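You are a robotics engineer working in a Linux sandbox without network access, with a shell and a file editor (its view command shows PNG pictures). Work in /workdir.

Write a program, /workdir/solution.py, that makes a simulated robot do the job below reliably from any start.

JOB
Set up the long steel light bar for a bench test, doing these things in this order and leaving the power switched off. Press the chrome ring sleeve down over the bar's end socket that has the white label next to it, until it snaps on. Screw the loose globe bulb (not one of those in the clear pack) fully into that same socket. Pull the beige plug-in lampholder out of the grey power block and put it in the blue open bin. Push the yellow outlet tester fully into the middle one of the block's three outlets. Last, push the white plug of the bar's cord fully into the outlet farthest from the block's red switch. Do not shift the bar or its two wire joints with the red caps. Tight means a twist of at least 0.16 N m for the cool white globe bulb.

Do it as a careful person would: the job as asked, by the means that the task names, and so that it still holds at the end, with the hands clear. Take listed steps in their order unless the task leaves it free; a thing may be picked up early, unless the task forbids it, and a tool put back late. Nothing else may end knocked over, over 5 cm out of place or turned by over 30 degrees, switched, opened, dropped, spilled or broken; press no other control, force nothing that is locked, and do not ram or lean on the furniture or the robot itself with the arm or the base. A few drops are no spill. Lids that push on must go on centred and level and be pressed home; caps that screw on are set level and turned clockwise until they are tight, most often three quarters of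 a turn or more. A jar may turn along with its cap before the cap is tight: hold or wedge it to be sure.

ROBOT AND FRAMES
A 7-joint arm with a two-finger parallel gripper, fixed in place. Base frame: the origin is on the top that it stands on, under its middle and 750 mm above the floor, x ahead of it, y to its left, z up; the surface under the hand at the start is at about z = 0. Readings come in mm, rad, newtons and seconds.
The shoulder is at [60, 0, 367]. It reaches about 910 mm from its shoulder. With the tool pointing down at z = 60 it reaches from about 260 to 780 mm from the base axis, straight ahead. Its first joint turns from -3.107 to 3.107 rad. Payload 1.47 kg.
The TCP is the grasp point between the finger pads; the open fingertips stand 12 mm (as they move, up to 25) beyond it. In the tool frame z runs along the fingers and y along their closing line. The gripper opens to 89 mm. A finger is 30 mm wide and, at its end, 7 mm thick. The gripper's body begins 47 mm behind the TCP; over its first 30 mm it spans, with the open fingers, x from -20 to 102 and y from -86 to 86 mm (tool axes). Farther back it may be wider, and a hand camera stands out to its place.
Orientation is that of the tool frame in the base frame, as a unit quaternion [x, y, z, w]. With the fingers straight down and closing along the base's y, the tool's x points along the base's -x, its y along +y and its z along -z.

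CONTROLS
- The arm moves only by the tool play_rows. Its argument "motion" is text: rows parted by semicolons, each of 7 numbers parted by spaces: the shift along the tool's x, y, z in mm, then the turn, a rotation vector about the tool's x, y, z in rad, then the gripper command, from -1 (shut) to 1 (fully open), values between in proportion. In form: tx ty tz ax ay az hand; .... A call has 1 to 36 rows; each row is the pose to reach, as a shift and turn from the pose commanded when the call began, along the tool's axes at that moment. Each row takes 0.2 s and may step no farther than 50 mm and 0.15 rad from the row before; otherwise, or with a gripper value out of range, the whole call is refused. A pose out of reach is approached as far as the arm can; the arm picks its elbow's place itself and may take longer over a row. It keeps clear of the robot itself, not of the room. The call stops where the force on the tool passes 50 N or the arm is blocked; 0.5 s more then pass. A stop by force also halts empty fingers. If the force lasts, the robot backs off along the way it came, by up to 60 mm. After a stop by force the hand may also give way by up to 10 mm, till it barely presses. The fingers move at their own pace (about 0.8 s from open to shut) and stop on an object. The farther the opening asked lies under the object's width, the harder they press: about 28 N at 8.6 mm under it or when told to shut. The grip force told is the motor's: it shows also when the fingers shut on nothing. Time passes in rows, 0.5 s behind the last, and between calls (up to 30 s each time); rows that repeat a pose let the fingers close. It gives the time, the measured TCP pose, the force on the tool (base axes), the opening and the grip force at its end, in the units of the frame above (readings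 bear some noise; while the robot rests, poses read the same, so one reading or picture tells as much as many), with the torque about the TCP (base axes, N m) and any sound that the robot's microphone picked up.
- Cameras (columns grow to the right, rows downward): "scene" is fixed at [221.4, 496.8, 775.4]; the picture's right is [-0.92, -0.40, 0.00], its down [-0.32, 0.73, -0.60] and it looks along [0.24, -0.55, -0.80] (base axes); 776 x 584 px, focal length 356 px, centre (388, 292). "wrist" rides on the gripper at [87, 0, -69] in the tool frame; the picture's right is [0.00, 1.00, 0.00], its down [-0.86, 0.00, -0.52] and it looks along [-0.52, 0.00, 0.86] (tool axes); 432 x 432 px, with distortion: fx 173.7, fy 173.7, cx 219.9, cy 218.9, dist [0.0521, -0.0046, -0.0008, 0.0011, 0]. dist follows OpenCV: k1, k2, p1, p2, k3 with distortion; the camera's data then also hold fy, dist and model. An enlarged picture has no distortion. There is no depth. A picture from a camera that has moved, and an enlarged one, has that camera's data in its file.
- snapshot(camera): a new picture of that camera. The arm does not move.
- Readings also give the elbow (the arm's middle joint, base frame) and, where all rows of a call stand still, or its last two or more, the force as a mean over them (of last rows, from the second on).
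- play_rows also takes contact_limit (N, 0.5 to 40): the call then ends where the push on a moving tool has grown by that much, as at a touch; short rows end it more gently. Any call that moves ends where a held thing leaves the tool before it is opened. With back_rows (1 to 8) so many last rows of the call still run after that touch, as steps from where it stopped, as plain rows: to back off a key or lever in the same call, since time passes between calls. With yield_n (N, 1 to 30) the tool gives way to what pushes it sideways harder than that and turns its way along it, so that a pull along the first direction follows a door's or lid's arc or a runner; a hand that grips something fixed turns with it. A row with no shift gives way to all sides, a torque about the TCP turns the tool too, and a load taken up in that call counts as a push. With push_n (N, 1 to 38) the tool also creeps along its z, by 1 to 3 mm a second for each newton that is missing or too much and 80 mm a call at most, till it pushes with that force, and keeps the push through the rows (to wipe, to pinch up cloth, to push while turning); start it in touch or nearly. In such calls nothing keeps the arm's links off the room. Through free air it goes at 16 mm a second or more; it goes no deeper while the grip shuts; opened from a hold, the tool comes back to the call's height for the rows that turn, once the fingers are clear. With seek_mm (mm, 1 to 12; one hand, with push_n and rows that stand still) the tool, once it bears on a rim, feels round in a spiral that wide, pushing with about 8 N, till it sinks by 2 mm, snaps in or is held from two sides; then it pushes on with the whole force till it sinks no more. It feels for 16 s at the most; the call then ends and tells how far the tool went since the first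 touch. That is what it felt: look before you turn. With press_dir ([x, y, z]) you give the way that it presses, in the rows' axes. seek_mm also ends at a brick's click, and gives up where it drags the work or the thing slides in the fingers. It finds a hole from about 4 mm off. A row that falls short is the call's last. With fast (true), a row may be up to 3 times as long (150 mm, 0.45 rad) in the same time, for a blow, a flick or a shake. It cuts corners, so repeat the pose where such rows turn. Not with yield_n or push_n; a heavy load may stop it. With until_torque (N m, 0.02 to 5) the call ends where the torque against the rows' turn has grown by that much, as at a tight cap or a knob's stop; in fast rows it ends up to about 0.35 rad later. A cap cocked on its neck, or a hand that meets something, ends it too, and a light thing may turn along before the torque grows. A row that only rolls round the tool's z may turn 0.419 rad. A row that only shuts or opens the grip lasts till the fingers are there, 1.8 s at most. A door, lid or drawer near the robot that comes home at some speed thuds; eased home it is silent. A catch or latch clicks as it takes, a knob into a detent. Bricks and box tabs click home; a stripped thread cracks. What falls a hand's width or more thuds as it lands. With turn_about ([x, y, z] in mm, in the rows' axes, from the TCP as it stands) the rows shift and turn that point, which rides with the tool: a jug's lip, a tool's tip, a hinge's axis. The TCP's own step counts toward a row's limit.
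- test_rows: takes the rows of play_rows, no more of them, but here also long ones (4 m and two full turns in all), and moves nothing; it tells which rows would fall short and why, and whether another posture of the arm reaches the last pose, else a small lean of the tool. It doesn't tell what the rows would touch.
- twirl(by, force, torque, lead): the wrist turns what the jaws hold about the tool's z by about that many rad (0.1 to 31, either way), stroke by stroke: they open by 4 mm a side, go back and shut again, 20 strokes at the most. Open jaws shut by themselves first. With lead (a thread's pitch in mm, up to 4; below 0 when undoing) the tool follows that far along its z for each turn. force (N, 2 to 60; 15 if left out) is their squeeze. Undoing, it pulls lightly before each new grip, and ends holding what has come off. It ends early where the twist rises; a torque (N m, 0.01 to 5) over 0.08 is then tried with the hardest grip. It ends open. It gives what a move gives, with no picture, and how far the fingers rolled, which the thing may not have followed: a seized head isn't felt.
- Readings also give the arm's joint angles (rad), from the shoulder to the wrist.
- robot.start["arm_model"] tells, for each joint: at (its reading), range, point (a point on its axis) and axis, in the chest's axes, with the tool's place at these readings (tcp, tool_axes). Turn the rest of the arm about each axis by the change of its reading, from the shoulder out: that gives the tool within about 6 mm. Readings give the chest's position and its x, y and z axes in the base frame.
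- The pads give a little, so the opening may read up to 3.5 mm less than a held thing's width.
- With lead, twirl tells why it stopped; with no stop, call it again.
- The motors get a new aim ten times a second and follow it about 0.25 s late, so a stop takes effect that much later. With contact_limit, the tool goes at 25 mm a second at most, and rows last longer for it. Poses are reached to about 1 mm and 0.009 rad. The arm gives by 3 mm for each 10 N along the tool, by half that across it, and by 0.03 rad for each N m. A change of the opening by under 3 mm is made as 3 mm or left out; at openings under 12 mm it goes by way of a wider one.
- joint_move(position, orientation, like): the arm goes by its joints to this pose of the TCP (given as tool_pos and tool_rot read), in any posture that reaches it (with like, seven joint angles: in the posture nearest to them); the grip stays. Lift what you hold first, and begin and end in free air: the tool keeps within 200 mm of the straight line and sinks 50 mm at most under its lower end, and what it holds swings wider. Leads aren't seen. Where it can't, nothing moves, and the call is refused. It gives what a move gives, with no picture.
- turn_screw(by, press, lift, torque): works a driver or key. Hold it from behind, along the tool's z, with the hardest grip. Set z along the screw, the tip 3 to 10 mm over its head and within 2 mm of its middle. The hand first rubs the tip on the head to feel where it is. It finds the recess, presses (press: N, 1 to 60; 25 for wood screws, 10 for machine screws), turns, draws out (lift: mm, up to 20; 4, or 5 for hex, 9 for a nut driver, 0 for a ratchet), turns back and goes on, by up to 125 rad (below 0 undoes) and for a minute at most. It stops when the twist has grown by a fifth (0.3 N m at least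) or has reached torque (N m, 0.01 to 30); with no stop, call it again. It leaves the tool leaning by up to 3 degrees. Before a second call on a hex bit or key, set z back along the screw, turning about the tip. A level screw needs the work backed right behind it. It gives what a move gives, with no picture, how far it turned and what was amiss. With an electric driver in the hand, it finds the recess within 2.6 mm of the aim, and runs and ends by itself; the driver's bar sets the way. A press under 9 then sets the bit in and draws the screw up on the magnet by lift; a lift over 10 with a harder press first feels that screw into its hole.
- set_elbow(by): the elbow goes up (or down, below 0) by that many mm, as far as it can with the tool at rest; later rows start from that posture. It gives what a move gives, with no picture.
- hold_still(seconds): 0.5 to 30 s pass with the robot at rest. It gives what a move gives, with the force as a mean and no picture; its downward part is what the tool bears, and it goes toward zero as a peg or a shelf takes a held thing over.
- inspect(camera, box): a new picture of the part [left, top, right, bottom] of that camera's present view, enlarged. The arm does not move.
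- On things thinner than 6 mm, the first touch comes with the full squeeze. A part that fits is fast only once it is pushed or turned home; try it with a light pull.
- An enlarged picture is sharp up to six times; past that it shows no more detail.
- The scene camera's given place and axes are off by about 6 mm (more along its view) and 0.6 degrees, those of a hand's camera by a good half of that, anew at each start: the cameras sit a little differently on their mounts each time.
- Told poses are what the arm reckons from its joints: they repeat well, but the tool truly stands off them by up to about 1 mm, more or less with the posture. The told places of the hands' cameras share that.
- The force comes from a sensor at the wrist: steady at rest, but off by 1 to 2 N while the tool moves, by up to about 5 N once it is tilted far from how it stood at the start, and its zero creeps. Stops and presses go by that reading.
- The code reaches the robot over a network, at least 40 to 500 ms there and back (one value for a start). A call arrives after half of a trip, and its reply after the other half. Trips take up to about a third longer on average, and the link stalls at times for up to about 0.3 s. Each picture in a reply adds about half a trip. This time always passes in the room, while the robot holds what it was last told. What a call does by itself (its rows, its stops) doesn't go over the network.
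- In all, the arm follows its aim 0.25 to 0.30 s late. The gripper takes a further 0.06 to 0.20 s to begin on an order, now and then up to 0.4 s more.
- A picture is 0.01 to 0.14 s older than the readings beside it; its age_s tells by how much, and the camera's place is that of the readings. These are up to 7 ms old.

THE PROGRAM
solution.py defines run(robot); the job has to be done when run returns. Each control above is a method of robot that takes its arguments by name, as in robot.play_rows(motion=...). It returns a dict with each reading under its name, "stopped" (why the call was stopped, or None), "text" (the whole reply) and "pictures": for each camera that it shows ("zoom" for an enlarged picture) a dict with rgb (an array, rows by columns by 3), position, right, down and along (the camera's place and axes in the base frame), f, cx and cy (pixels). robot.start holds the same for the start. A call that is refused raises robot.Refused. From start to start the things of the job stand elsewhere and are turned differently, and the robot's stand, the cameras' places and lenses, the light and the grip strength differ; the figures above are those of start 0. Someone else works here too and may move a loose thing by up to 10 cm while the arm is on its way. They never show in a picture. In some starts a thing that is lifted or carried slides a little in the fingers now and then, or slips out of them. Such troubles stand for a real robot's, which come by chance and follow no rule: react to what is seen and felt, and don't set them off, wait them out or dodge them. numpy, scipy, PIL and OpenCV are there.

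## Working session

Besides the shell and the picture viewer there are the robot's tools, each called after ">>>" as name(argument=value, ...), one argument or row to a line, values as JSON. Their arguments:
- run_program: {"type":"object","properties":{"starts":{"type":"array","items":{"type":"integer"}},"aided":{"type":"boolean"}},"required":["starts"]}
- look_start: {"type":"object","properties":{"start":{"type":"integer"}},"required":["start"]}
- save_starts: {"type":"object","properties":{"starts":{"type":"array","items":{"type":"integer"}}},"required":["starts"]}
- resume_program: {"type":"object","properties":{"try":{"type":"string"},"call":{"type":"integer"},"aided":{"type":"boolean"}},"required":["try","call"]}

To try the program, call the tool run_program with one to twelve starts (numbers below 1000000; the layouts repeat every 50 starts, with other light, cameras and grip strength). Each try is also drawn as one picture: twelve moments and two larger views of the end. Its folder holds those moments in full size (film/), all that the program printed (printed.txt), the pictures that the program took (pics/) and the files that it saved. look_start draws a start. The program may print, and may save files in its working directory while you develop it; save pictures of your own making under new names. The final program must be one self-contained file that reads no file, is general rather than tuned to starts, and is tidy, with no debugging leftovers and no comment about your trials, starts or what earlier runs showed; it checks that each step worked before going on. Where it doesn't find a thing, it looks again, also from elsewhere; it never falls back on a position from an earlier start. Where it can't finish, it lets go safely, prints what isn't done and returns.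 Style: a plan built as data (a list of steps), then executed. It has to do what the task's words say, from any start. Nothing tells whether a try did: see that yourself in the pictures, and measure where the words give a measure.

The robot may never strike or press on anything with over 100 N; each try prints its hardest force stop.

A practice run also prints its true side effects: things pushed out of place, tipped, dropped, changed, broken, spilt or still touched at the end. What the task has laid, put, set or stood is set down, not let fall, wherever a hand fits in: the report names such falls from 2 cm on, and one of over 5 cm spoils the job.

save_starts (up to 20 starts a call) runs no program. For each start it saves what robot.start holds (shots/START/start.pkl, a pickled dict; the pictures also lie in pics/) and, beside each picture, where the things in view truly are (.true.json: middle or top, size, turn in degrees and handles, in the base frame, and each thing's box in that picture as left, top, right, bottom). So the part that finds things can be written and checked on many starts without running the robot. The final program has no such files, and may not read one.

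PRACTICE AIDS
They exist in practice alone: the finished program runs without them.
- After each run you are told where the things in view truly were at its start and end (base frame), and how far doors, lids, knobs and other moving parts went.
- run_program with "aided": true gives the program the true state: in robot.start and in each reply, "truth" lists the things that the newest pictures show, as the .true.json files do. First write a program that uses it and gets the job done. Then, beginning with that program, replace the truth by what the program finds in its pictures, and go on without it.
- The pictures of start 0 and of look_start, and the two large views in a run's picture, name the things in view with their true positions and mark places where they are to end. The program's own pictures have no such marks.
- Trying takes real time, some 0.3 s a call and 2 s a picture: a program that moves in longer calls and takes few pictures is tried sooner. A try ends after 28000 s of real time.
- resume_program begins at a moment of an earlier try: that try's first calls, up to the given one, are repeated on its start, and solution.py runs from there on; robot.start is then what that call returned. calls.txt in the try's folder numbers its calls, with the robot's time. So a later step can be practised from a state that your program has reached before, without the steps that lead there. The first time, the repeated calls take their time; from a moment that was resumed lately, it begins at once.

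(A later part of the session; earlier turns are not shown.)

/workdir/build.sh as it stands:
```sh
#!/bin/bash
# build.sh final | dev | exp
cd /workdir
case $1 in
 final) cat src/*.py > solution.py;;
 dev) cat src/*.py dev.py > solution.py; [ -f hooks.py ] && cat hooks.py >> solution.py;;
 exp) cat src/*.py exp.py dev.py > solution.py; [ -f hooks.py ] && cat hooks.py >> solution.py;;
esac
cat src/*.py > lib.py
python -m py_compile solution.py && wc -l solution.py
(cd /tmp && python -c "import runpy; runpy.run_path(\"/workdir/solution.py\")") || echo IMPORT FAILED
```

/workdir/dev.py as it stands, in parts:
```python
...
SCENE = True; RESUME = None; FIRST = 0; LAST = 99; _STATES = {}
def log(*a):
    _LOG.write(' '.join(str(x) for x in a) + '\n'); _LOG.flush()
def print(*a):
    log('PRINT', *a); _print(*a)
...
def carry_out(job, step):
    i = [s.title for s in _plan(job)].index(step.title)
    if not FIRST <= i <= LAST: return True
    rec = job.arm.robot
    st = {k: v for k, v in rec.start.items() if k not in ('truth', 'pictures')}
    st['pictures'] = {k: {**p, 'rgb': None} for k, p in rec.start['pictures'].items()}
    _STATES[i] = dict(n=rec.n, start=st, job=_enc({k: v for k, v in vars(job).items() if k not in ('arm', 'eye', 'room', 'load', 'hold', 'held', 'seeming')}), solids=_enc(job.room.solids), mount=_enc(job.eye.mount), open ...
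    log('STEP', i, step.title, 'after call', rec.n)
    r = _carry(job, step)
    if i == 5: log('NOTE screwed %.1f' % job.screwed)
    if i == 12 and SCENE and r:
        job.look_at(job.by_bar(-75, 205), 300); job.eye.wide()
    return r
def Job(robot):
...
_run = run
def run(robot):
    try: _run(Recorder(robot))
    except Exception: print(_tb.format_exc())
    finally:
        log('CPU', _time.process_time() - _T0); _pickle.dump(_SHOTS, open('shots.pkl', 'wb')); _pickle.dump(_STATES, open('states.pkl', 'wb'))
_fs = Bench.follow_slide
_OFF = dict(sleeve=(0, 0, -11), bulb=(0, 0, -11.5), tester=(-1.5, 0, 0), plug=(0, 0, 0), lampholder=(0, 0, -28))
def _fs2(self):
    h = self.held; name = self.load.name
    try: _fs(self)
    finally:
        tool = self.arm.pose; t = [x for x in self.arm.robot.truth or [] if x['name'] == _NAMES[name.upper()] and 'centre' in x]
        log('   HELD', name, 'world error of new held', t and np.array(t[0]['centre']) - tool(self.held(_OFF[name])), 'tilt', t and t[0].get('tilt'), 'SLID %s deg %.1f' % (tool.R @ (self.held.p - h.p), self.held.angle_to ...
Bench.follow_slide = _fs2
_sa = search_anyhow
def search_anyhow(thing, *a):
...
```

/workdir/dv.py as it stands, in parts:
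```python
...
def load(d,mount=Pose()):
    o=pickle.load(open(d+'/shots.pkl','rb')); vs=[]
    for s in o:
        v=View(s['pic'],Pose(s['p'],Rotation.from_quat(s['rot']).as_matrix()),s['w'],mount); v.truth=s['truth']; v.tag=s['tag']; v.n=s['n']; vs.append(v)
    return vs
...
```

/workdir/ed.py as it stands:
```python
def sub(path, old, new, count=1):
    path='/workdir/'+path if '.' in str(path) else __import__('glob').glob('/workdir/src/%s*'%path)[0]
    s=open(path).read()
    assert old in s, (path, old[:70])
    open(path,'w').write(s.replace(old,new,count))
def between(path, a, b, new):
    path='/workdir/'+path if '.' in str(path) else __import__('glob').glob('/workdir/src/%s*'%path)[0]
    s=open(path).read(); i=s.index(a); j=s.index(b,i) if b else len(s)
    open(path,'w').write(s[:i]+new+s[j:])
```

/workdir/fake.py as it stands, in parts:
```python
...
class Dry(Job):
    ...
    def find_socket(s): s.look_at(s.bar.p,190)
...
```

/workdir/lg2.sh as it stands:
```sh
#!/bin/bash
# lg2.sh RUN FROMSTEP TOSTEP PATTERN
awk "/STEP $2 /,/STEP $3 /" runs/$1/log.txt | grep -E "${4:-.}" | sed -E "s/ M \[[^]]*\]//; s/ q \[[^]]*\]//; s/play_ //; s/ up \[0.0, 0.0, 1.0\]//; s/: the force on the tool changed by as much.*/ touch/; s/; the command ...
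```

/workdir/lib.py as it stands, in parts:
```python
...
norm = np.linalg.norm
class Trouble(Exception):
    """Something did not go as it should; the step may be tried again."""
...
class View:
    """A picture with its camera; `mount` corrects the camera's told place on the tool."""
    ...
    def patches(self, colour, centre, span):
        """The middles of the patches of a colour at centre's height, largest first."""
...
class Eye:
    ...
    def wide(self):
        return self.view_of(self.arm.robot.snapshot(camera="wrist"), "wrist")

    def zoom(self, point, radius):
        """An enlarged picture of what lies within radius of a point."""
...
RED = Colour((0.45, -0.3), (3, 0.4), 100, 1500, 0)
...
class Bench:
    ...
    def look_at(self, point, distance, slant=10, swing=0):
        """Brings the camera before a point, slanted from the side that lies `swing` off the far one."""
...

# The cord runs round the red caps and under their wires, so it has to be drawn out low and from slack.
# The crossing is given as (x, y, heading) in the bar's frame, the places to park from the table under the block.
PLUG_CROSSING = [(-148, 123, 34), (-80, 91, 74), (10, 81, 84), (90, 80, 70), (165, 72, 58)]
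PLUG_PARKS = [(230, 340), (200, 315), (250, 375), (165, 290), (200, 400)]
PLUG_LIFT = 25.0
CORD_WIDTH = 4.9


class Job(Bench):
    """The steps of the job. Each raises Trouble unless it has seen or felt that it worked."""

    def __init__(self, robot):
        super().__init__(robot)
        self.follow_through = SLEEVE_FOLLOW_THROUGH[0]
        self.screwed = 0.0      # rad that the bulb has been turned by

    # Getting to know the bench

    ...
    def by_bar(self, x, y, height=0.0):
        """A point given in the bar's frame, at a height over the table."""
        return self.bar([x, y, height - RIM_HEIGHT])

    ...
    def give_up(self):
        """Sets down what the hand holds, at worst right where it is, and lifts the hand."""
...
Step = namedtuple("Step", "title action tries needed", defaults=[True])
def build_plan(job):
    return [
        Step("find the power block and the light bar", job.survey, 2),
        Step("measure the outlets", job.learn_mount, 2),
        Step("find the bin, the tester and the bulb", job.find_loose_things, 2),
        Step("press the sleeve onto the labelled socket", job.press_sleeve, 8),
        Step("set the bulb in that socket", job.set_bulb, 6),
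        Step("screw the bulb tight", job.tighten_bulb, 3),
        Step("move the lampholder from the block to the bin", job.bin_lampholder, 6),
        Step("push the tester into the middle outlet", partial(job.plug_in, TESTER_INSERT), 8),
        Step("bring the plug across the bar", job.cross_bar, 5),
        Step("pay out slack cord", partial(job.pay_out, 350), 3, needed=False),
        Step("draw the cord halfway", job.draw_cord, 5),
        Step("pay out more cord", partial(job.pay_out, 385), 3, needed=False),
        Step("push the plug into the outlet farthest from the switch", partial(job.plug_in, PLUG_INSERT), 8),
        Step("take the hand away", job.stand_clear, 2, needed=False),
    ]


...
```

```bash
cd /workdir && sed -n 135,215p src/3_eye*; grep -n "RED" src/*; grep -n -A22 "^class Eye" src/*; python sp.py '077_start5[38]' '^wide$|^$' 4 432 raw; python - <<'E'
import pickle
o=pickle.load(open('/workdir/runs/077_start53/shots.pkl','rb')); print([(i,s['tag']) for i,s in enumerate(o)][-3:])
E
```

```text
                field = cv2.GaussianBlur(self.edges(tinted, 0), (0, 0), spread) * np.hypot(1, spread / 1.5)
                field[..., 2] = self.clear
            else:
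                blur = 0.8 if self.distortion.any() else 1.3
                logs = self.logs(blur)
                if tinted:
                    logs = logs - 0.85 * logs.mean(axis=2, keepdims=True)
                dy, dx = np.gradient(logs, axis=(0, 1))
                xx, yy, xy = (dx * dx).sum(axis=2), (dy * dy).sum(axis=2), (dx * dy).sum(axis=2)
                scale = cv2.dilate(xx + yy, np.ones((5, 5))) + 5 * np.median(xx + yy) + 1e-6
                field = np.dstack([(yy - xx) / scale, -2 * xy / scale, np.ones_like(xx)]) * self.clear[..., None]
            self.fields[tinted, spread] = field.astype(np.float32)
        return self.fields[tinted, spread]

    def agreement(self, outline, places, rotations, slack):
        """For each trial pose: the edge strength along the outline, its length in view and in all."""
        eyes = np.einsum("nji,nj->ni", rotations, self.camera.p - places)
        points, directions, shown = outline.seen_from(eyes)
        turned = rotations.transpose(0, 2, 1)
        points = points @ turned + places[:, None]
        pixels = self.project(points)
        dx, dy = np.moveaxis(unit(self.project(points + 0.1 * directions @ turned) - pixels), 2, 0)
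        spread = slack * self.focal[0] / np.median(norm(eyes, axis=1))
        field = self.edges(outline.tinted, 0 if spread < 0.6 else 2 ** (round(2 * np.log2(spread)) / 2))
        field = cv2.remap(field, pixels.astype(np.float32), None, cv2.INTER_LINEAR)
        weight = shown * field[..., 2]
        strength = field[..., 0] * (dx * dx - dy * dy) + field[..., 1] * 2 * dx * dy
        return (strength * weight).sum(axis=1), weight.sum(axis=1), shown.sum(axis=1)

    def from_above(self, image, centre, span, pitch):
        """An image of this view laid out on a level square round centre, and each cell's place."""
        steps = np.arange(-span, span + pitch, pitch)
        places = centre + np.dstack(np.meshgrid(steps, steps, [0.0], indexing="ij"))
        return cv2.remap(image, self.project(places).astype(np.float32), None, cv2.INTER_LINEAR), places

    def coloured(self, colour):
        """1 where the picture has a colour."""
        logs = self.logs(0.7)
        tints = np.dstack([logs[..., 0] - logs[..., 1], logs[..., 1] - logs[..., 2]])
        tints -= np.clip(np.median(tints, axis=(0, 1)), -0.1, 0.1)
        return np.all((tints > colour.low) & (tints < colour.high), axis=2) * self.clear

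    def shows(self, colour, points):
        """Whether most of these points have a colour within 2 mm of them."""
        size = 2 * int(2 * self.focal[0] / norm(self.camera.p - points[0])) + 3
        near = cv2.dilate(self.coloured(colour), np.ones((size, size)))
        return cv2.remap(near, self.project(points[None]).astype(np.float32), None, cv2.INTER_LINEAR).mean() > 0.6

    def share_within(self, colour, points):
        """Which share of the picture's pixels of a colour lies within the outline round these points."""
        cells = self.coloured(colour)
        inside = cv2.fillConvexPoly(np.zeros_like(cells), cv2.convexHull(self.project(points).astype(np.int32)), 1)
        return (cells * inside).sum() / max(cells.sum(), 1)

    def warmth(self, points):
        """The median of log(green / blue) at these points."""
        logs = cv2.remap(self.logs(0.7), self.project(points[None]).astype(np.float32), None, cv2.INTER_LINEAR)[0]
        return np.median(logs[:, 1] - logs[:, 2])

    def patches(self, colour, centre, span):
        """The middles of the patches of a colour at centre's height, largest first."""
        pitch = span / 200
        cells, places = self.from_above(self.coloured(colour), centre, span, pitch)
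        labels, count = ndimage.label(ndimage.binary_dilation(cells > 0.5, iterations=int(colour.gap / pitch) + 1))
        labels[cells <= 0.5] = 0
        areas = np.bincount(labels.ravel(), minlength=count + 1)[1:] * pitch ** 2
        return [places[labels == i + 1].mean(axis=0)
                for i in np.argsort(-areas) if colour.least < areas[i] < colour.most]


Match = namedtuple("Match", "pose score")


def scores_of(outline, views, places, rotations, slack):
    scores = []
    for first in range(0, len(places), 2000):
        batch = slice(first, first + 2000)
        strength, seen, whole = np.sum([view.agreement(outline, places[batch], rotations[batch], slack)
                                        for view in views], axis=0)
        scores.append(strength / np.maximum(seen, 0.6 * whole / len(views) + 1e-6))
    return np.concatenate(scores)
src/4_things.py:16:RED = Colour((0.45, -0.3), (3, 0.4), 100, 1500, 0)
src/4_things.py:139:    matches = [match for view in views for seed in view.patches(RED, np.r_[view.camera.p[:2], BLOCK_TOP], 450)
src/3_eye.py:257:class Eye:
src/3_eye.py-258-    """The hand camera."""
src/3_eye.py-259-
src/3_eye.py-260-    def __init__(self, arm):
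src/3_eye.py-261-        self.arm, self.mount = arm, Pose()
src/3_eye.py-262-        self.lens = self.view_of(arm.robot.start, "wrist")
src/3_eye.py-263-
src/3_eye.py-264-    def view_of(self, reply, name):
src/3_eye.py-265-        return View(reply["pictures"][name], self.arm.pose, self.arm.width, self.mount)
src/3_eye.py-266-
src/3_eye.py-267-    def wide(self):
src/3_eye.py-268-        return self.view_of(self.arm.robot.snapshot(camera="wrist"), "wrist")
src/3_eye.py-269-
src/3_eye.py-270-    def zoom(self, point, radius):
src/3_eye.py-271-        """An enlarged picture of what lies within radius of a point."""
src/3_eye.py-272-        self.lens.tool = self.arm.pose
src/3_eye.py-273-        self.lens.set_mount(self.mount)
src/3_eye.py-274-        size = self.lens.rgb.shape[0]
src/3_eye.py-275-        middle = self.lens.project(point)
src/3_eye.py-276-        half = np.clip(self.lens.focal[0] * radius / max(self.lens.camera.local(point)[2], 1), 36, size / 2)
src/3_eye.py-277-        u, v = np.clip(middle, half, size - half)
src/3_eye.py-278-        box = [int(u - half), int(v - half), int(u + half), int(v + half)]
src/3_eye.py-279-        return self.view_of(self.arm.robot.inspect(camera="wrist", box=box), "zoom")
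[(74, 'plug_in>make_ready>take_up>pick>track>zoom'), (75, 'plug_in>start_in_outlet>line_up>follow_slide>zoom'), (76, 'wide')]
```

```bash
cd /workdir && python - <<'E'
from ed import *
sub(6,'''CORD_WIDTH = 4.9
''','''CORD_WIDTH = 4.9
CAP_SHIFT = 20.0            # the red caps count as shifted from this distance on
''')
sub(6,'''        self.screwed = 0.0      # rad that the bulb has been turned by
''','''        self.screwed = 0.0      # rad that the bulb has been turned by
        self.caps = None        # the middle of the two red caps, as first seen
''')
sub(6,'''    # The cord

''','''    # The cord

    def watch_caps(self):
        """Notes where the red caps lie; later on, checks that they still lie there."""
        point = self.by_bar(-78, 204, 8)
        self.look_at(point, 280, slant=0)
        caps = self.eye.zoom(point, 130).patches(RED, point, 110)[:2]
        if not caps:
            raise Trouble("the red caps are not to be seen")
        middle = np.mean(caps, axis=0)
        if self.caps is None:
            self.caps = middle
        if norm(middle - self.caps) > CAP_SHIFT:
            raise Trouble(f"the red caps are seen {norm(middle - self.caps):.0f} mm from their place")

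''')
sub(6,'''        Step("bring the plug across''','''        Step("note where the red caps lie", job.watch_caps, 2, needed=False),
        Step("bring the plug across''')
sub(6,'''        Step("take the hand away"''','''        Step("leave the red caps where they were", job.watch_caps, 2, needed=False),
        Step("take the hand away"''')
between(6,'def run(robot):',None,'''def run(robot):
    job, undone = Job(robot), []
    plan = build_plan(job)
    for index, step in enumerate(plan):
        if carry_out(job, step):
            continue
        if step.needed:
            job.give_up()
            undone += plan[index:]
            break
        undone.append(step)
    print("Not done: " + "; ".join(step.title for step in undone) if undone else "The job is done.")
''')
sub('dev.py','''    if i == 12 and SCENE and r:
        job.look_at(job.by_bar(-75, 205), 300); job.eye.wide()
''','')
sub('dev.py','''_sa = search_anyhow''','''_pt = View.patches
def _pt2(self, colour, centre, span):
    r = _pt(self, colour, centre, span)
    if span == 110: log('NOTE caps', *[p[:2] for p in r])
    return r
View.patches = _pt2
_sa = search_anyhow''')
E
cat t37.py sm.sh; grep -n "patches\|class \|def " fake.py | head -40
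```

```text
from off import *
import re,sys
for r in sorted(sum([glob.glob('runs/'+a+'*') for a in sys.argv[1:]],[])):
    L=open(r+'/log.txt').read()
    if 'STEP 13' not in L: continue
    S=pickle.load(open(r+'/states.pkl','rb')); b=S[max(S)]['job']['bar']; bar=Pose(b[1],b[2])
    out=[]
    for a,z in ('STEP 9','STEP 10'),('STEP 11','STEP 12'):
        seg=L.split(a)[1].split(z)[0].split('\n'); ends=[]
        for i,l in enumerate(seg):
            if 'loop_end>zoom' in l:
                m=[x for x in seg[i+1:i+3] if 'SEE CORD' in x]
                if m: ends.append(int(bar.local(np.array(re.search(r'\[(.*?)\]',m[0]).group(1).split(),float))[1]))
        out.append(ends)
    caps=[re.sub(r'vanit \[.*?\] ?','',c) for c in re.findall(r'CAPS (.*white.*)',L)]
    pre=[re.sub(r'vanit \[.*?\] ?','',c) for c in re.findall(r'CAPS (.*white.*)',L.split('STEP 12')[0])]
    print(r[5:],(S[max(S)]['job']['block'][1][:2]-[240,-245]).round(-1).astype(int),out,pre[-1],'->',caps[-1])
#!/bin/bash
# sm.sh RUNPREFIX : one block per start
for d in /workdir/runs/$1*; do
  echo "== $(basename $d) calls $(grep -c '^#' $d/log.txt) t$(grep -oE ' t[0-9]+ ' $d/log.txt | tail -1 | tr -d ' t') $(grep CPU $d/log.txt | cut -c1-8) $(grep NOTE $d/log.txt | cut -c6-) refused $(grep -c REFUSED $d/log.txt) | $(grep CAPS $d/log.txt | tail -1 | cut -c9-)"
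  grep PRINT $d/log.txt | sed -E 's/PRINT (While trying to )?//' | cut -c1-${W:-140} | uniq -c | sed 's/^ *1 /  /'
done
5:class Fake:
6:    class Refused(Exception): pass
7:    def __init__(s,start):
9:    def reply(s,stopped=None,text=''):
13:    def joint_move(s,position,orientation,like):
15:    def play_rows(s,motion,**o):
25:class Dry(Job):
27:    def __init__(s,robot):
29:    def find(s,thing,near):
31:    def track(s, thing, pose, share=1): return pose
32:    def follow_slide(s): pass
33:    def find_socket(s): s.look_at(s.bar.p,190)
34:    def stands_in(s,*a): return False
35:    def pick(s,*a,**k):
39:    def touch_down(s,pose,force=0,beyond=0): s.arm.line(s.tool_for(pose)); return 0
40:    def set_down(s,pose):
43:    def sink_into(s,seat,play): s.touch_down(seat); s.arm.sounds='snap'
44:    def start_in_outlet(s,ins):
46:    def loop_end(s):
48:    def pay_out(s,far):
54:    def pull_lampholder(s): s.pick(LAMPHOLDER,LAMPHOLDER_HOLDS); s.lift(80); s.pulled=True
55:    def tighten_bulb(s): s.note(BULB,Pose(s.bar.p+36*UP)); s.room.put(BULB.name,Pose(s.bar.p+36*UP),*BULB.bulk[:2],46)
56:def press(s,most): s.sounds='snap'
60:def make(s):
68:def dry(s,steps=range(3,14),prep=None):
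```

```bash
cd /workdir && python - <<'E'
from ed import *
sub('t37.py',"'STEP 13' not","'STEP 14' not")
sub('t37.py',"('STEP 9','STEP 10'),('STEP 11','STEP 12')","('STEP 10','STEP 11'),('STEP 12','STEP 13')")
sub('t37.py',"L.split('STEP 12')[0]","L.split('STEP 13')[0]")
sub('fake.py',"range(3,14)","range(3,16)")
sub('fake.py',"    def find_socket(s)","    def watch_caps(s): s.look_at(s.by_bar(-78,204,8),280,slant=0)\n    def find_socket(s)")
E
./build.sh dev; OMP_NUM_THREADS=1 timeout 550 python fake.py 16 9 2 7 | tail -12
```

```text
2054 solution.pymultiprocessing.pool.RemoteTraceback: 
"""
Traceback (most recent call last):
  File "/workdir/fake.py", line 76, in dry
    try: plan[i].action(); out.append('%d:%s%s'%(i,'p%d'%(j.picks-n) if i in (7,12) else '',' %ds'%(time.time()-t) if time.time()-t>12 else ''))
         ~~~~~~~~~~~~~~^^
  File "/workdir/lib.py", line 1601, in bin_lampholder
    if self.eye.zoom(place.p, 115).share_within(BLUE, place(grid((-60, 60), (-88, 88), (-75, 0)))) < 0.86:
       ~~~~~~~~~~~~~^^^^^^^^^^^^^^
  File "/workdir/lib.py", line 789, in zoom
    return self.view_of(self.arm.robot.inspect(camera="wrist", box=box), "zoom")
                        ^^^^^^^^^^^^^^^^^^^^^^
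AttributeError: 'Fake' object has no attribute 'inspect'
"""

The above exception was the direct cause of the following exception:

Traceback (most recent call last):
  File "/workdir/fake.py", line 83, in <module>
    for r in P.imap(dry,[int(a) for a in sys.argv[1:]] or range(35)): print(r,flush=True)
             ~~~~~~^^^^^^^^^^^^^^^^^^^^^^^^^^^^^^^^^^^^^^^^^^^^^^^^^
AttributeError: 'Fake' object has no attribute 'inspect'
```

>>> run_program(
  starts=[116,126,109,124,176,104],
  aided=true,
)

```text
start 116: the program ran to its end; ended at 1056 s after 573 calls; force stops 0; side effects: none; picture: runs/080_start116/film.png
truly, at the start (base frame, mm): fourth lampholder middle [229.0, 203.0, 17.0], turned to 0.0 degrees (shut -2.0, open 2.0); plug-in lampholder middle [190.0, -295.0, 53.0], turned -90.0 degrees; parts bin top [422.0, -457.0, 4.0], turned -179.0 degrees; outlet tester middle [278.0, -91.0, 14.0], turned -107.0 degrees; middle bench outlet middle [190.0, -245.0, 31.0], turned -90.0 degrees; extension cord plug middle [21.0, 320.0, 8.0], turned -91.0 degrees; left bench outlet middle [190.0, -195.0, 31.0], turned -90.0 degrees; packed mirror middle [573.0, 357.0, 280.0], turned -90.0 degrees; desk lamp shade middle [332.0, 556.0, 403.0], turned to -0.0 degrees (shut 0.0, open 30.0); desk lamp button middle [327.0, 579.0, 463.0], slid to -0.0 (shut 0.0, open 4.0); chrome socket sleeve middle [397.0, 277.0, 11.0], turned -90.0 degrees; mounting crossbar middle [325.0, 209.0, 1.0], turned -111.0 degrees; cool white globe bulb middle [390.0, 50.0, 50.0], turned -90.0 degrees; black lead middle [201.0, 362.0, 34.0]; third lampholder middle [214.0, 347.0, 17.0], turned to 0.0 degrees (shut -2.0, open 2.0); white lead middle [194.0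, 366.0, 30.0]
truly, at the end (base frame, mm): plug-in lampholder middle [425.0, -460.0, 33.0], turned -29.0 degrees; parts bin top [422.0, -457.0, 4.0], turned -179.0 degrees; outlet tester middle [186.0, -245.0, 59.0], turned -90.0 degrees; middle bench outlet middle [190.0, -245.0, 31.0], turned -90.0 degrees; extension cord plug middle [190.0, -195.0, 49.0], turned -90.0 degrees; left bench outlet middle [190.0, -195.0, 31.0], turned -90.0 degrees; cool white globe bulb middle [231.0, 204.0, 66.0], turned -83.0 degrees; battery cap middle [275.0, -177.0, 10.0], turned 99.0 degrees; mounting crossbar middle [325.0, 209.0, 1.0], turned -111.0 degrees; chrome socket sleeve middle [231.0, 204.0, 33.0], turned -90.0 degrees; parts dish middle [540.0, -205.0, 21.0], turned -90.0 degrees; voltage pen middle [285.0, -250.0, 9.0], turned 99.0 degrees; packed mirror middle [573.0, 357.0, 280.0], turned -90.0 degrees
truly, parts that move: fourth lampholder turns from -2 (shut) to 2 (open) degrees: 0 at the start, -0.2 to 0 on the way, -0.2 at the end; desk lamp shade turns from 0 (shut) to 30 (open) degrees: -0 at the start, -0 to -0 on the way, -0 at the end; desk lamp button slides from 0 (shut) to 4 (open) mm: -0 at the start, -0 to -0 on the way, -0 at the end; third lampholder turns from -2 (shut) to 2 (open) degrees: 0 at the start, 0 to 0 on the way, 0 at the end; test button slides from 0 (shut) to 3 (open) mm: -0 at the start, -0 to -0 on the way, -0 at the end; power block switch turns from -12 (shut) to 12 (open) degrees: -12 at the start, -12 to -12 on the way, -12 at the end; dimmer knob turns from -135 (shut) to 135 (open) degrees: 135 at the start, 135 to 135 on the way, 135 at the end; reset button slides from 0 (shut) to 3 (open) mm: -0 at the start, -0 to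 -0 on the way, -0 at the end
Looking again: the tester is no longer where it was.
The job is done.

start 126: the program ran to its end; ended at 805 s after 531 calls; force stops 0; side effects: none; picture: runs/080_start126/film.png
truly, at the start (base frame, mm): fourth lampholder middle [229.0, 203.0, 17.0], turned to 0.0 degrees (shut -2.0, open 2.0); plug-in lampholder middle [190.0, -295.0, 53.0], turned -90.0 degrees; parts bin top [433.0, -462.0, 4.0], turned -175.0 degrees; outlet tester middle [278.0, -91.0, 14.0], turned -107.0 degrees; middle bench outlet middle [190.0, -245.0, 31.0], turned -90.0 degrees; extension cord plug middle [21.0, 320.0, 8.0], turned -91.0 degrees; left bench outlet middle [190.0, -195.0, 31.0], turned -90.0 degrees; test button middle [200.0, -334.0, 42.0], slid to -0.0 (shut 0.0, open 3.0); reset button middle [180.0, -334.0, 42.0], slid to -0.0 (shut 0.0, open 3.0); power block switch middle [190.0, -392.0, 44.0], turned to -12.0 degrees (shut -12.0, open 12.0); dimmer knob middle [190.0, -463.0, 47.0], turned to 135.0 degrees (shut -135.0, open 135.0); voltage pen middle [285.0, -250.0, 9.0], turned 99.0 degrees; cross screwdriver middle [295.0, -475.0, 15.0], turned -84.0 degrees; battery cap middle [274.0, -177.0, 10.0], turned 99.0 degrees; parts bin middle [433.0, -462.0, 38.0], turned -175.0 degrees; torch middle [434.0, -456.0, 702.0], turned -90.0 degrees
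truly, at the end (base frame, mm): plug-in lampholder middle [436.0, -464.0, 33.0], turned -25.0 degrees; parts bin top [433.0, -462.0, 4.0], turned -175.0 degrees; outlet tester middle [186.0, -245.0, 59.0], turned -90.0 degrees; middle bench outlet middle [190.0, -245.0, 31.0], turned -90.0 degrees; extension cord plug middle [189.0, -195.0, 49.0], turned -90.0 degrees; left bench outlet middle [190.0, -195.0, 31.0], turned -90.0 degrees; cool white globe bulb middle [230.0, 206.0, 66.0], turned -85.0 degrees; battery cap middle [274.0, -177.0, 10.0], turned 99.0 degrees; mounting crossbar middle [325.0, 209.0, 1.0], turned -111.0 degrees; chrome socket sleeve middle [230.0, 206.0, 33.0], turned -91.0 degrees; parts dish middle [540.0, -205.0, 21.0], turned -90.0 degrees; voltage pen middle [285.0, -250.0, 9.0], turned 99.0 degrees; packed mirror middle [573.0, 357.0, 280.0], turned -90.0 degrees
truly, parts that move: fourth lampholder turns from -2 (shut) to 2 (open) degrees: 0 at the start, -0.2 to 0 on the way, -0.2 at the end; test button slides from 0 (shut) to 3 (open) mm: -0 at the start, -0 to -0 on the way, -0 at the end; reset button slides from 0 (shut) to 3 (open) mm: -0 at the start, -0 to -0 on the way, -0 at the end; power block switch turns from -12 (shut) to 12 (open) degrees: -12 at the start, -12 to -12 on the way, -12 at the end; dimmer knob turns from -135 (shut) to 135 (open) degrees: 135 at the start, 135 to 135 on the way, 135 at the end; third lampholder turns from -2 (shut) to 2 (open) degrees: 0 at the start, 0 to 0 on the way, 0 at the end; desk lamp shade turns from 0 (shut) to 30 (open) degrees: -0 at the start, -0 to -0 on the way, -0 at the end; glass cleaner trigger turns from 0 (shut) to 20 (open) degrees: -0 at the start, -0 to -0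 on the way, -0 at the end
The job is done.

start 109: the program ran to its end; ended at 836 s after 483 calls; force stops 1, the hardest at 50 N; side effects: none; picture: runs/080_start109/film.png
truly, at the start (base frame, mm): fourth lampholder middle [229.0, 253.0, 17.0], turned to 0.0 degrees (shut -2.0, open 2.0); plug-in lampholder middle [190.0, -245.0, 53.0], turned -90.0 degrees; outlet tester middle [278.0, -41.0, 14.0], turned -107.0 degrees; middle bench outlet middle [190.0, -195.0, 31.0], turned -90.0 degrees; extension cord plug middle [21.0, 370.0, 8.0], turned -91.0 degrees; left bench outlet middle [190.0, -145.0, 31.0], turned -90.0 degrees; cool white globe bulb middle [390.0, 100.0, 50.0], turned -90.0 degrees; packed mirror middle [573.0, 407.0, 280.0], turned -90.0 degrees; mounting crossbar middle [325.0, 259.0, 1.0], turned -111.0 degrees; chrome socket sleeve middle [398.0, 327.0, 11.0], turned -90.0 degrees; third lampholder middle [214.0, 397.0, 17.0], turned to 0.0 degrees (shut -2.0, open 2.0); black lead middle [201.0, 412.0, 34.0]; white lead middle [194.0, 416.0, 30.0]; extension cord middle [119.0, 302.0, 5.0]; desk lamp shade middle [332.0, 606.0, 403.0], turned to -0.0 degrees (shut 0.0, open 30.0)
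truly, at the end (base frame, mm): fourth lampholder middle [229.0, 253.0, 17.0], turned to -0.2 degrees (shut -2.0, open 2.0); plug-in lampholder middle [411.0, -344.0, 33.0], turned -16.0 degrees; parts bin top [410.0, -342.0, 4.0], turned -166.0 degrees; outlet tester middle [186.0, -195.0, 59.0], turned -90.0 degrees; middle bench outlet middle [190.0, -195.0, 31.0], turned -90.0 degrees; extension cord plug middle [190.0, -145.0, 49.0], turned -90.0 degrees; left bench outlet middle [190.0, -145.0, 31.0], turned -90.0 degrees; battery cap middle [275.0, -127.0, 10.0], turned 99.0 degrees; parts dish middle [540.0, -155.0, 21.0], turned -90.0 degrees; insulation offcut middle [552.0, -165.0, 16.0], turned 108.0 degrees; voltage pen middle [285.0, -200.0, 9.0], turned 99.0 degrees; cool white globe bulb middle [229.0, 253.0, 66.0], turned -82.0 degrees; mounting crossbar middle [325.0, 259.0, 1.0], turned -111.0 degrees; chrome socket sleeve middle [229.0, 253.0, 33.0], turned -91.0 degrees; test button middle [200.0, -284.0, 42.0], slid to -0.0 (shut 0.0, open 3.0); reset button middle [180.0, -284.0, 42.0], slid to -0.0 (shut 0.0, open 3.0)
truly, parts that move: fourth lampholder turns from -2 (shut) to 2 (open) degrees: 0 at the start, -0.2 to 0 on the way, -0.2 at the end; third lampholder turns from -2 (shut) to 2 (open) degrees: 0 at the start, 0 to 0 on the way, -0 at the end; desk lamp shade turns from 0 (shut) to 30 (open) degrees: -0 at the start, -0 to -0 on the way, -0 at the end; power block switch turns from -12 (shut) to 12 (open) degrees: -12 at the start, -12 to -12 on the way, -12 at the end; dimmer knob turns from -135 (shut) to 135 (open) degrees: 135 at the start, 135 to 135 on the way, 135 at the end; test button slides from 0 (shut) to 3 (open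) mm: -0 at the start, -0 to -0 on the way, -0 at the end; reset button slides from 0 (shut) to 3 (open) mm: -0 at the start, -0 to -0 on the way, -0 at the end; voltage pen button slides from 0 (shut) to 2 (open) mm: -0 at the start, -0 to -0 on the way, -0 at the end
The job is done.

start 124: the program ran to its end; ended at 849 s after 512 calls; force stops 0; side effects: none; picture: runs/080_start124/film.png
truly, at the start (base frame, mm): fourth lampholder middle [229.0, 253.0, 17.0], turned to 0.0 degrees (shut -2.0, open 2.0); plug-in lampholder middle [190.0, -245.0, 53.0], turned -90.0 degrees; parts bin top [402.0, -373.0, 4.0], turned 177.0 degrees; outlet tester middle [278.0, -41.0, 14.0], turned -107.0 degrees; middle bench outlet middle [190.0, -195.0, 31.0], turned -90.0 degrees; extension cord plug middle [21.0, 370.0, 8.0], turned -91.0 degrees; left bench outlet middle [190.0, -145.0, 31.0], turned -90.0 degrees; cool white globe bulb middle [390.0, 100.0, 50.0], turned -90.0 degrees; packed mirror middle [573.0, 407.0, 280.0], turned -90.0 degrees; mounting crossbar middle [325.0, 259.0, 1.0], turned -111.0 degrees; chrome socket sleeve middle [398.0, 327.0, 11.0], turned -90.0 degrees; parts dish middle [540.0, -155.0, 21.0], turned -90.0 degrees; battery cap middle [275.0, -127.0, 10.0], turned 99.0 degrees
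truly, at the end (base frame, mm): fourth lampholder middle [231.0, 255.0, 17.0], turned to -0.2 degrees (shut -2.0, open 2.0); plug-in lampholder middle [404.0, -374.0, 33.0], turned -32.0 degrees; parts bin top [402.0, -373.0, 4.0], turned 177.0 degrees; outlet tester middle [186.0, -195.0, 59.0], turned -90.0 degrees; middle bench outlet middle [190.0, -195.0, 31.0], turned -90.0 degrees; extension cord plug middle [189.0, -145.0, 49.0], turned -91.0 degrees; left bench outlet middle [190.0, -145.0, 31.0], turned -90.0 degrees; battery cap middle [275.0, -127.0, 10.0], turned 99.0 degrees; insulation offcut middle [556.0, -138.0, 16.0], turned 108.0 degrees; parts dish middle [540.0, -155.0, 21.0], turned -90.0 degrees; insulation offcut middle [552.0, -165.0, 16.0], turned 108.0 degrees; voltage pen middle [285.0, -200.0, 9.0], turned 99.0 degrees; cool white globe bulb middle [231.0, 255.0, 66.0], turned -82.0 degrees; mounting crossbar middle [325.0, 259.0, 1.0], turned -111.0 degrees; chrome socket sleeve middle [231.0, 255.0, 33.0], turned -90.0 degrees; test button middle [200.0, -284.0, 42.0], slid to -0.0 (shut 0.0, open 3.0)
truly, parts that move: fourth lampholder turns from -2 (shut) to 2 (open) degrees: 0 at the start, -0.2 to 0 on the way, -0.2 at the end; third lampholder turns from -2 (shut) to 2 (open) degrees: 0 at the start, 0 to 0 on the way, 0 at the end; desk lamp shade turns from 0 (shut) to 30 (open) degrees: -0 at the start, -0 to -0 on the way, -0 at the end; power block switch turns from -12 (shut) to 12 (open) degrees: -12 at the start, -12 to -12 on the way, -12 at the end; dimmer knob turns from -135 (shut) to 135 (open) degrees: 135 at the start, 135 to 135 on the way, 135 at the end; test button slides from 0 (shut) to 3 (open) mm: -0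 at the start, -0 to -0 on the way, -0 at the end; reset button slides from 0 (shut) to 3 (open) mm: -0 at the start, -0 to -0 on the way, -0 at the end; glass cleaner trigger turns from 0 (shut) to 20 (open) degrees: -0 at the start, -0 to -0 on the way, -0 at the end
The job is done.

start 176: the program ran to its end; ended at 814 s after 527 calls; force stops 0; side effects: none; picture: runs/080_start176/film.png
truly, at the start (base frame, mm): fourth lampholder middle [229.0, 203.0, 17.0], turned to 0.0 degrees (shut -2.0, open 2.0); plug-in lampholder middle [190.0, -295.0, 53.0], turned -90.0 degrees; parts bin top [433.0, -462.0, 4.0], turned -175.0 degrees; outlet tester middle [278.0, -91.0, 14.0], turned -107.0 degrees; middle bench outlet middle [190.0, -245.0, 31.0], turned -90.0 degrees; extension cord plug middle [21.0, 320.0, 8.0], turned -91.0 degrees; left bench outlet middle [190.0, -195.0, 31.0], turned -90.0 degrees; cool white globe bulb middle [390.0, 50.0, 50.0], turned -90.0 degrees; packed mirror middle [573.0, 357.0, 280.0], turned -90.0 degrees; parts dish middle [540.0, -205.0, 21.0], turned -90.0 degrees; mounting crossbar middle [325.0, 209.0, 1.0], turned -111.0 degrees; chrome socket sleeve middle [398.0, 277.0, 11.0], turned -90.0 degrees; battery cap middle [274.0, -177.0, 10.0], turned 99.0 degrees; voltage pen middle [285.0, -250.0, 9.0], turned 99.0 degrees; voltage pen button middle [288.0, -264.0, 20.0], slid to -0.0 (shut 0.0, open 2.0)
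truly, at the end (base frame, mm): plug-in lampholder middle [434.0, -464.0, 33.0], turned -25.0 degrees; parts bin top [433.0, -462.0, 4.0], turned -175.0 degrees; outlet tester middle [186.0, -245.0, 59.0], turned -90.0 degrees; middle bench outlet middle [190.0, -245.0, 31.0], turned -90.0 degrees; extension cord plug middle [190.0, -195.0, 49.0], turned -90.0 degrees; left bench outlet middle [190.0, -195.0, 31.0], turned -90.0 degrees; cool white globe bulb middle [229.0, 206.0, 66.0], turned -119.0 degrees; battery cap middle [274.0, -177.0, 10.0], turned 99.0 degrees; mounting crossbar middle [325.0, 209.0, 1.0], turned -111.0 degrees; chrome socket sleeve middle [229.0, 206.0, 33.0], turned -91.0 degrees; parts dish middle [540.0, -205.0, 21.0], turned -90.0 degrees; voltage pen middle [285.0, -250.0, 9.0], turned 99.0 degrees; packed mirror middle [573.0, 357.0, 280.0], turned -90.0 degrees
truly, parts that move: fourth lampholder turns from -2 (shut) to 2 (open) degrees: 0 at the start, -0.2 to 0 on the way, -0.2 at the end; voltage pen button slides from 0 (shut) to 2 (open) mm: -0 at the start, -0 to -0 on the way, -0 at the end; power block switch turns from -12 (shut) to 12 (open) degrees: -12 at the start, -12 to -12 on the way, -12 at the end; dimmer knob turns from -135 (shut) to 135 (open) degrees: 135 at the start, 135 to 135 on the way, 135 at the end; test button slides from 0 (shut) to 3 (open) mm: -0 at the start, -0 to -0 on the way, -0 at the end; reset button slides from 0 (shut) to 3 (open) mm: -0 at the start, -0 to -0 on the way, -0 at the end; third lampholder turns from -2 (shut) to 2 (open) degrees: 0 at the start, 0 to 0 on the way, 0 at the end; glass cleaner trigger turns from 0 (shut) to 20 (open) degrees: -0 at the start, -0 to -0 on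 the way, -0 at the end
The job is done.

start 104: the program ran to its end; ended at 83 s after 68 calls; force stops 0; side effects: none; picture: runs/080_start104/film.png
truly, at the start (base frame, mm): fourth lampholder middle [279.0, 603.0, 17.0], turned to 0.0 degrees (shut -2.0, open 2.0); plug-in lampholder middle [240.0, 105.0, 53.0], turned -90.0 degrees; parts bin top [461.0, -30.0, 4.0], turned -8.0 degrees; outlet tester middle [329.0, 309.0, 14.0], turned -107.0 degrees; middle bench outlet middle [240.0, 155.0, 31.0], turned -90.0 degrees; extension cord plug middle [71.0, 720.0, 8.0], turned -91.0 degrees; left bench outlet middle [240.0, 205.0, 31.0], turned -90.0 degrees; battery cap middle [325.0, 223.0, 10.0], turned 99.0 degrees; cool white globe bulb middle [440.0, 450.0, 50.0], turned -90.0 degrees; voltage pen button middle [338.0, 136.0, 20.0], slid to -0.0 (shut 0.0, open 2.0); voltage pen middle [335.0, 150.0, 9.0], turned 99.0 degrees; test button middle [250.0, 66.0, 42.0], slid to -0.0 (shut 0.0, open 3.0); reset button middle [230.0, 66.0, 42.0], slid to -0.0 (shut 0.0, open 3.0); parts dish middle [590.0, 195.0, 21.0], turned -90.0 degrees; power block switch middle [240.0, 8.0, 44.0], turned to -12.0 degrees (shut -12.0, open 12.0); parts bin middle [461.0, -30.0, 38.0], turned -8.0 degrees
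truly, at the end (base frame, mm): fourth lampholder middle [279.0, 603.0, 17.0], turned to 0.0 degrees (shut -2.0, open 2.0); plug-in lampholder middle [240.0, 105.0, 53.0], turned -90.0 degrees; outlet tester middle [329.0, 309.0, 14.0], turned -107.0 degrees; middle bench outlet middle [240.0, 155.0, 31.0], turned -90.0 degrees; extension cord plug middle [71.0, 720.0, 8.0], turned -91.0 degrees; left bench outlet middle [240.0, 205.0, 31.0], turned -90.0 degrees; battery cap middle [325.0, 223.0, 10.0], turned 99.0 degrees; voltage pen button middle [338.0, 136.0, 20.0], slid to -0.0 (shut 0.0, open 2.0); voltage pen middle [335.0, 150.0, 9.0], turned 99.0 degrees; test button middle [250.0, 66.0, 42.0], slid to -0.0 (shut 0.0, open 3.0); reset button middle [230.0, 66.0, 42.0], slid to -0.0 (shut 0.0, open 3.0); power block switch middle [240.0, 8.0, 44.0], turned to -12.0 degrees (shut -12.0, open 12.0); dimmer knob middle [240.0, -63.0, 47.0], turned to 135.0 degrees (shut -135.0, open 135.0); cross screwdriver middle [345.0, -75.0, 15.0], turned -84.0 degrees; cool white globe bulb middle [440.0, 450.0, 50.0], turned -90.0 degrees; parts bin middle [461.0, -30.0, 38.0], turned -8.0 degrees
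truly, parts that move: fourth lampholder turns from -2 (shut) to 2 (open) degrees: 0 at the start, 0 to 0 on the way, 0 at the end; voltage pen button slides from 0 (shut) to 2 (open) mm: -0 at the start, -0 to -0 on the way, -0 at the end; test button slides from 0 (shut) to 3 (open) mm: -0 at the start, -0 to -0 on the way, -0 at the end; reset button slides from 0 (shut) to 3 (open) mm: -0 at the start, -0 to -0 on the way, -0 at the end; power block switch turns from -12 (shut) to 12 (open) degrees: -12 at the start, -12 to -12 on the way, -12 at the end; dimmer knob turns from -135 (shut) to 135 (open) degrees: 135 at the start, 135 to 135 on the way, 135 at the end
While trying to press the sleeve onto the labelled socket: the socket is not clearly seen.
While trying to press the sleeve onto the labelled socket: the socket is not clearly seen.
While trying to press the sleeve onto the labelled socket: the socket is not clearly seen.
While trying to press the sleeve onto the labelled socket: the socket is not clearly seen.
While trying to press the sleeve onto the labelled socket: the socket is not clearly seen.
While trying to press the sleeve onto the labelled socket: the socket is not clearly seen.
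While trying to press the sleeve onto the labelled socket: the socket is not clearly seen.
While trying to press the sleeve onto the labelled socket: the socket is not clearly seen.
Not done: press the sleeve onto the labelled socket; set the bulb in that socket; screw the bulb tight; move the lampholder from the block to the bin; push the tester into the middle outlet; note where the red caps lie; bring the plug across the bar; pay out slack cord; draw the cord halfway; pay out more cord; push the plug into the outlet farthest from the switch; leave the red caps where they were; take the hand away
```

```bash
cd /workdir; ./sm.sh 080 | cut -c1-230; python t37.py 080; W=150 ./lg2.sh 080_start104 0 4 "SEE|pic|STEP" | head -48; sed -n '/^def search_block/,$p' src/4_things*
```

```text
== 080_start104 calls 68 t83 CPU 14.7  refused 0 | 
      8 press the sleeve onto the labelled socket: the socket is not clearly seen.
  Not done: press the sleeve onto the labelled socket; set the bulb in that socket; screw the bulb tight; move the lampholder from the block t
== 080_start109 calls 483 t836 CPU 80.3 screwed 11.8
caps [118.2 443.2] [128.7 467.3]
caps [123.9 457. ] refused 0 | black [1, -3] white [2, 9]
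  The job is done.
== 080_start116 calls 573 t1055 CPU 108. screwed 12.5
caps [129.5 417.6] [119.1 393.7]
caps [126.2 410.6] refused 0 | black [1, -1] white [3, 11]
  Looking again: the tester is no longer where it was.
  The job is done.
== 080_start124 calls 512 t849 CPU 70.0 screwed 11.9
caps [129.6 468. ] [119.3 444.1]
caps [128.5 464. ] refused 0 | black [4, 1] white [4, 15]
  The job is done.
== 080_start126 calls 531 t805 CPU 73.0 screwed 12.5
caps [118. 393.] [128.1 416.9]
caps [125.8 414. ] refused 0 | black [2, 1] white [3, 15]
  The job is done.
== 080_start176 calls 527 t814 CPU 84.2 screwed 13.1
caps [128.6 417.7] [118.4 393.9]
caps [125.  412.7] refused 0 | black [3, 2] white [3, 14]
  The job is done.
080_start109 [-50  50] [[225, 335], [230, 306, 373]] black [1, -1] white [3, 10] -> black [1, -3] white [2, 9]
080_start116 [-50   0] [[226, 331, 360], [254, 299, 365, 369]] black [1, -1] white [3, 11] -> black [1, -1] white [3, 11]
080_start124 [-50  50] [[227, 334], [229, 298, 366, 363]] black [3, 3] white [5, 15] -> black [4, 1] white [4, 15]
080_start126 [-50   0] [[226, 330, 366], [263, 300, 363, 365]] black [3, 4] white [4, 17] -> black [2, 1] white [3, 15]
080_start176 [-50   0] [[228, 329, 360], [264, 322, 373]] black [3, 5] white [5, 16] -> black [3, 2] white [3, 14]
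STEP 0 find the power block and the light bar after call 0
#3 pic 0 survey>wide
#7 pic 1 survey>wide
#10 pic 2 survey>wide
STEP 1 measure the outlets after call 10
#14 pic 3 learn_mount>zoom
 SEE OUTLETS 0.72 [237.5 156.1 40.8] yaw -0 TRUE [([240, 155, 31], -90, 0)]
#16 pic 4 learn_mount>zoom
 SEE OUTLETS 0.72 [238.1 153.3 40.7] yaw -0 TRUE [([240, 155, 31], -90, 0)]
#18 pic 5 learn_mount>zoom
 SEE OUTLETS 0.71 [238. 155.5 40.3] yaw -0 TRUE [([240, 155, 31], -90, 0)]
#20 pic 6 learn_mount>zoom
 SEE OUTLETS 0.72 [240.3 156.7 40.8] yaw -0 TRUE [([240, 155, 31], -90, 0)]
#22 pic 7 learn_mount>zoom
 SEE OUTLETS 0.73 [237.6 152.9 40.7] yaw -0 TRUE [([240, 155, 31], -90, 0)]
STEP 2 find the bin, the tester and the bulb after call 22
#25 pic 8 find_loose_things>find>wide
 SEE BIN 0.54 [461.2 -33.2 75. ] yaw 171 TRUE [([461, -30, 38], -8, 0)]
#28 pic 9 find_loose_things>find>examine>zoom
 SEE BIN 0.64 [462.5 -28.6 75. ] yaw -8 TRUE [([461, -30, 38], -8, 0)]
#31 pic 10 find_loose_things>find>wide
 SEE TESTER 0.42 [327.8 309.2 13.5] yaw 163 TRUE [([329, 309, 14], -107, 90)]
#36 pic 11 find_loose_things>find>examine>zoom
 SEE TESTER 0.76 [327.8 309.3 13.5] yaw 163 TRUE [([329, 309, 14], -107, 90)]
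#41 pic 12 find_loose_things>find>wide
 SEE BULB 0.35 [440.5 451. 61.5] yaw 0 TRUE [([440, 450, 50], -90, 0)]
 SEE BULB 0.29 [290.3 585.3 61.5] yaw 0 TRUE [([440, 450, 50], -90, 0)]
#43 pic 13 find_loose_things>find>examine>zoom
 SEE BULB 0.55 [439.8 449.8 61.5] yaw 0 TRUE [([440, 450, 50], -90, 0)]
STEP 3 press the sleeve onto the labelled socket after call 43
#45 pic 14 press_sleeve>find_socket>zoom
 SEE SOCKET 0.10 [237.2 214.3 41.5] yaw 91 TRUE [([279, 603, 17], None, None)]
#48 pic 15 press_sleeve>find_socket>zoom
 SEE SOCKET 0.10 [237.2 214.5 41.5] yaw 91 TRUE [([279, 603, 17], None, None)]
#51 pic 16 press_sleeve>find_socket>zoom
 SEE SOCKET 0.10 [237. 201.7 41.5] yaw 91 TRUE [([279, 603, 17], None, None)]
#54 pic 17 press_sleeve>find_socket>zoom
 SEE SOCKET 0.11 [237.2 208.8 41.5] yaw 91 TRUE [([279, 603, 17], None, None)]
#57 pic 18 press_sleeve>find_socket>zoom
 SEE SOCKET 0.11 [237.3 215.1 41.5] yaw 91 TRUE [([279, 603, 17], None, None)]
#60 pic 19 press_sleeve>find_socket>zoom
 SEE SOCKET 0.10 [244.1 214.5 41.5] yaw 91 TRUE [([279, 603, 17], None, None)]
#63 pic 20 press_sleeve>find_socket>zoom
 SEE SOCKET 0.10 [243.9 214.5 41.5] yaw 91 TRUE [([279, 603, 17], None, None)]
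#66 pic 21 press_sleeve>find_socket>zoom
 SEE SOCKET 0.12 [237.2 208.9 41.5] yaw 91 TRUE [([279, 603, 17], None, None)]
def search_block(views):
    """The block, sought round every red patch that could be its switch."""
    matches = [match for view in views for seed in view.patches(RED, np.r_[view.camera.p[:2], BLOCK_TOP], 450)
               for match in fit(BLOCK_FROM_SWITCH, [view], Pose(seed), (10, 10, 0, 0, 0, 180), 6, 0.5, keep=2)]
    best = best_of(matches)
    return Match(best.pose and best.pose @ Pose(-SWITCH), best.score)


def search_bar(views, allowed):
    """The bar's labelled end, sought round everything that looks like a socket."""
    matches = []
    for view in views:
        below = Pose(np.r_[view.camera.p[:2], RIM_HEIGHT])
        for socket in fit(SOCKET, [view], below, (340, 340, 0, 0, 0, 0), 5, 1, keep=10):
            if allowed(socket.pose.p):
                matches += fit(BAR, [view], socket.pose, (3, 3, 0, 0, 0, 180), 4, 0.5, keep=2)
    return best_of(matches)
```

```bash
cd /workdir && python sp.py 080_start104 0,1,2,14 4 432 raw; grep -n -B1 -A8 "^BAR = \|^SOCKET = " src/4_things*; sed -n '/^def fit/,/^class Eye/p' src/3_eye*; sed -n '/^def search(/,/^def search_anyhow/p' src/4_things*
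```

```text
61-                             *rectangle(-SWITCH + (0, -85, 0), 31, 164, 8, corner=4)], 200)
62:SOCKET = Outline([ring((0, 0, 0), 17.3, 20), ring((0, 0, 0), 14.5, 32)], 17)
63:BAR = Outline([ring((0, 0, 0), 14.5, 14), ring((0, 145, 0), 15, 8),
64-               *rectangle((-28.3, 39.5, 2 - RIM_HEIGHT), 14.2, 25, 6),
65-               segment((-50, -23.5, 2 - RIM_HEIGHT), (50, -23.5, 2 - RIM_HEIGHT), 6),
66-               *(segment((x, -23, -30), (x, 130, -30), 6) for x in (-53, 53))], 90)
67-
68-SLEEVE = Thing("sleeve", Outline([ring((0, 0, 0), 24.2, 40), ring((0, 0, -21), 24, 14)], 25),
69-               [Pose(22 * UP)], None, 30, 0.3, ((-24, -24, -22), (24, 24, 0), 0))
70-BULB = Thing("bulb", Outline([ball(38, 48)], 38), [Pose(61.5 * UP)], None, 45, 0.3, ((0, 0, -30), (0, 0, 0), 38))
71-LAMPHOLDER = Thing("lampholder", Outline([ring((0, 0, 0), 17.3, 24), ring((0, 0, 0), 14, 24)], 17),
def fit(outline, views, guess, reach, step, finest=0.1, axes=np.eye(3), keep=4, pivot=np.zeros(3)):
    """The poses near a guess at which an outline lies best on the pictures' edges, best first.

    reach gives how far to search along and about the three axes, which meet in the thing's
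    point `pivot`. The search starts with trials `step` apart and narrows down on the `keep` best.
    """
    scale = np.repeat([1, np.radians(1) * outline.size], 3)
    reach = np.array(reach, float) * scale
    free = reach > 0
    trials = grid(*(np.arange(-np.ceil(r / step), np.ceil(r / step) + 1) * step for r in reach))
    around = grid(*((-1, 0, 1) if f else (0,) for f in free))
    around = around[np.count_nonzero(around, axis=1) <= 3]

    def rated(trials):
        rotations = Rotation.from_rotvec(trials[:, 3:] @ axes.T / outline.size).as_matrix() @ guess.R
        places = guess(pivot) + trials[:, :3] @ axes.T - rotations @ pivot
        return scores_of(outline, views, places, rotations, max(0.55 * step, 0.2)), places, rotations

    scores, leaders = rated(trials)[0], []
    while len(leaders) < keep and scores.max() > -np.inf:
        leaders.append(trials[scores.argmax()])
        scores[np.abs(trials - leaders[-1]).max(axis=1) < 2.5 * step] = -np.inf
    leaders = np.array(leaders)
    while step > finest:
        step /= 2
        for _ in range(6):
            trials = leaders[:, None] + step * around
            best = rated(trials.reshape(-1, 6))[0].reshape(len(leaders), -1).argmax(axis=1)
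            leaders = trials[np.arange(len(leaders)), best]
            if not around[best].any():
                break
    scores, places, rotations = rated(leaders)
    return [Match(Pose(places[i], rotations[i]), scores[i]) for i in np.argsort(-scores)]


def best_of(matches):
    return max(matches, key=lambda match: match.score, default=Match(None, 0.0))


class Eye:
def search(thing, views, centre, span, allowed):
    """The matches of a thing that rests on the table within span of centre: one for each place, best first."""
    pixel = norm(views[0].camera.p - centre) / views[0].focal[0]
    step = np.clip(2 * pixel, thing.radius / 12, thing.radius / 7)
    refit = partial(fit, thing.outline, views, step=step, finest=step / 12, pivot=thing.spot)
    matches = []
    for rest in thing.rests:
        middle = Pose(np.r_[centre[:2], rest.p[2]], rest.R)
        if thing.colour is None:
            matches += refit(middle, (span, span, 0, 0, 0, 0), keep=8)
            continue
        seeds = views[0].patches(thing.colour, middle(thing.spot), span + thing.radius)
        for seed in list(filter(allowed, seeds))[:6]:
            found = refit(Pose(seed - rest.R @ thing.spot, rest.R), (thing.radius / 3, thing.radius / 3, 0, 0, 0, 180))
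            reverse = Pose(found[0].pose(thing.spot), turn(UP, 180) @ found[0].pose.R) @ Pose(-thing.spot)
            matches += found + refit(reverse, (step, step, 0, 0, 0, 5), keep=1)
    matches = sorted(borne_out(thing, views, matches), key=lambda match: -match.score)
    return [match for i, match in enumerate(matches) if allowed(match.pose.p)
            and all(norm(match.pose.p - better.pose.p) > thing.radius for better in matches[:i])]


def borne_out(thing, views, matches):
    return [match for match in matches if all(thing.check(view, match.pose) for view in views)]


def search_anyhow(thing, views, centre):
```

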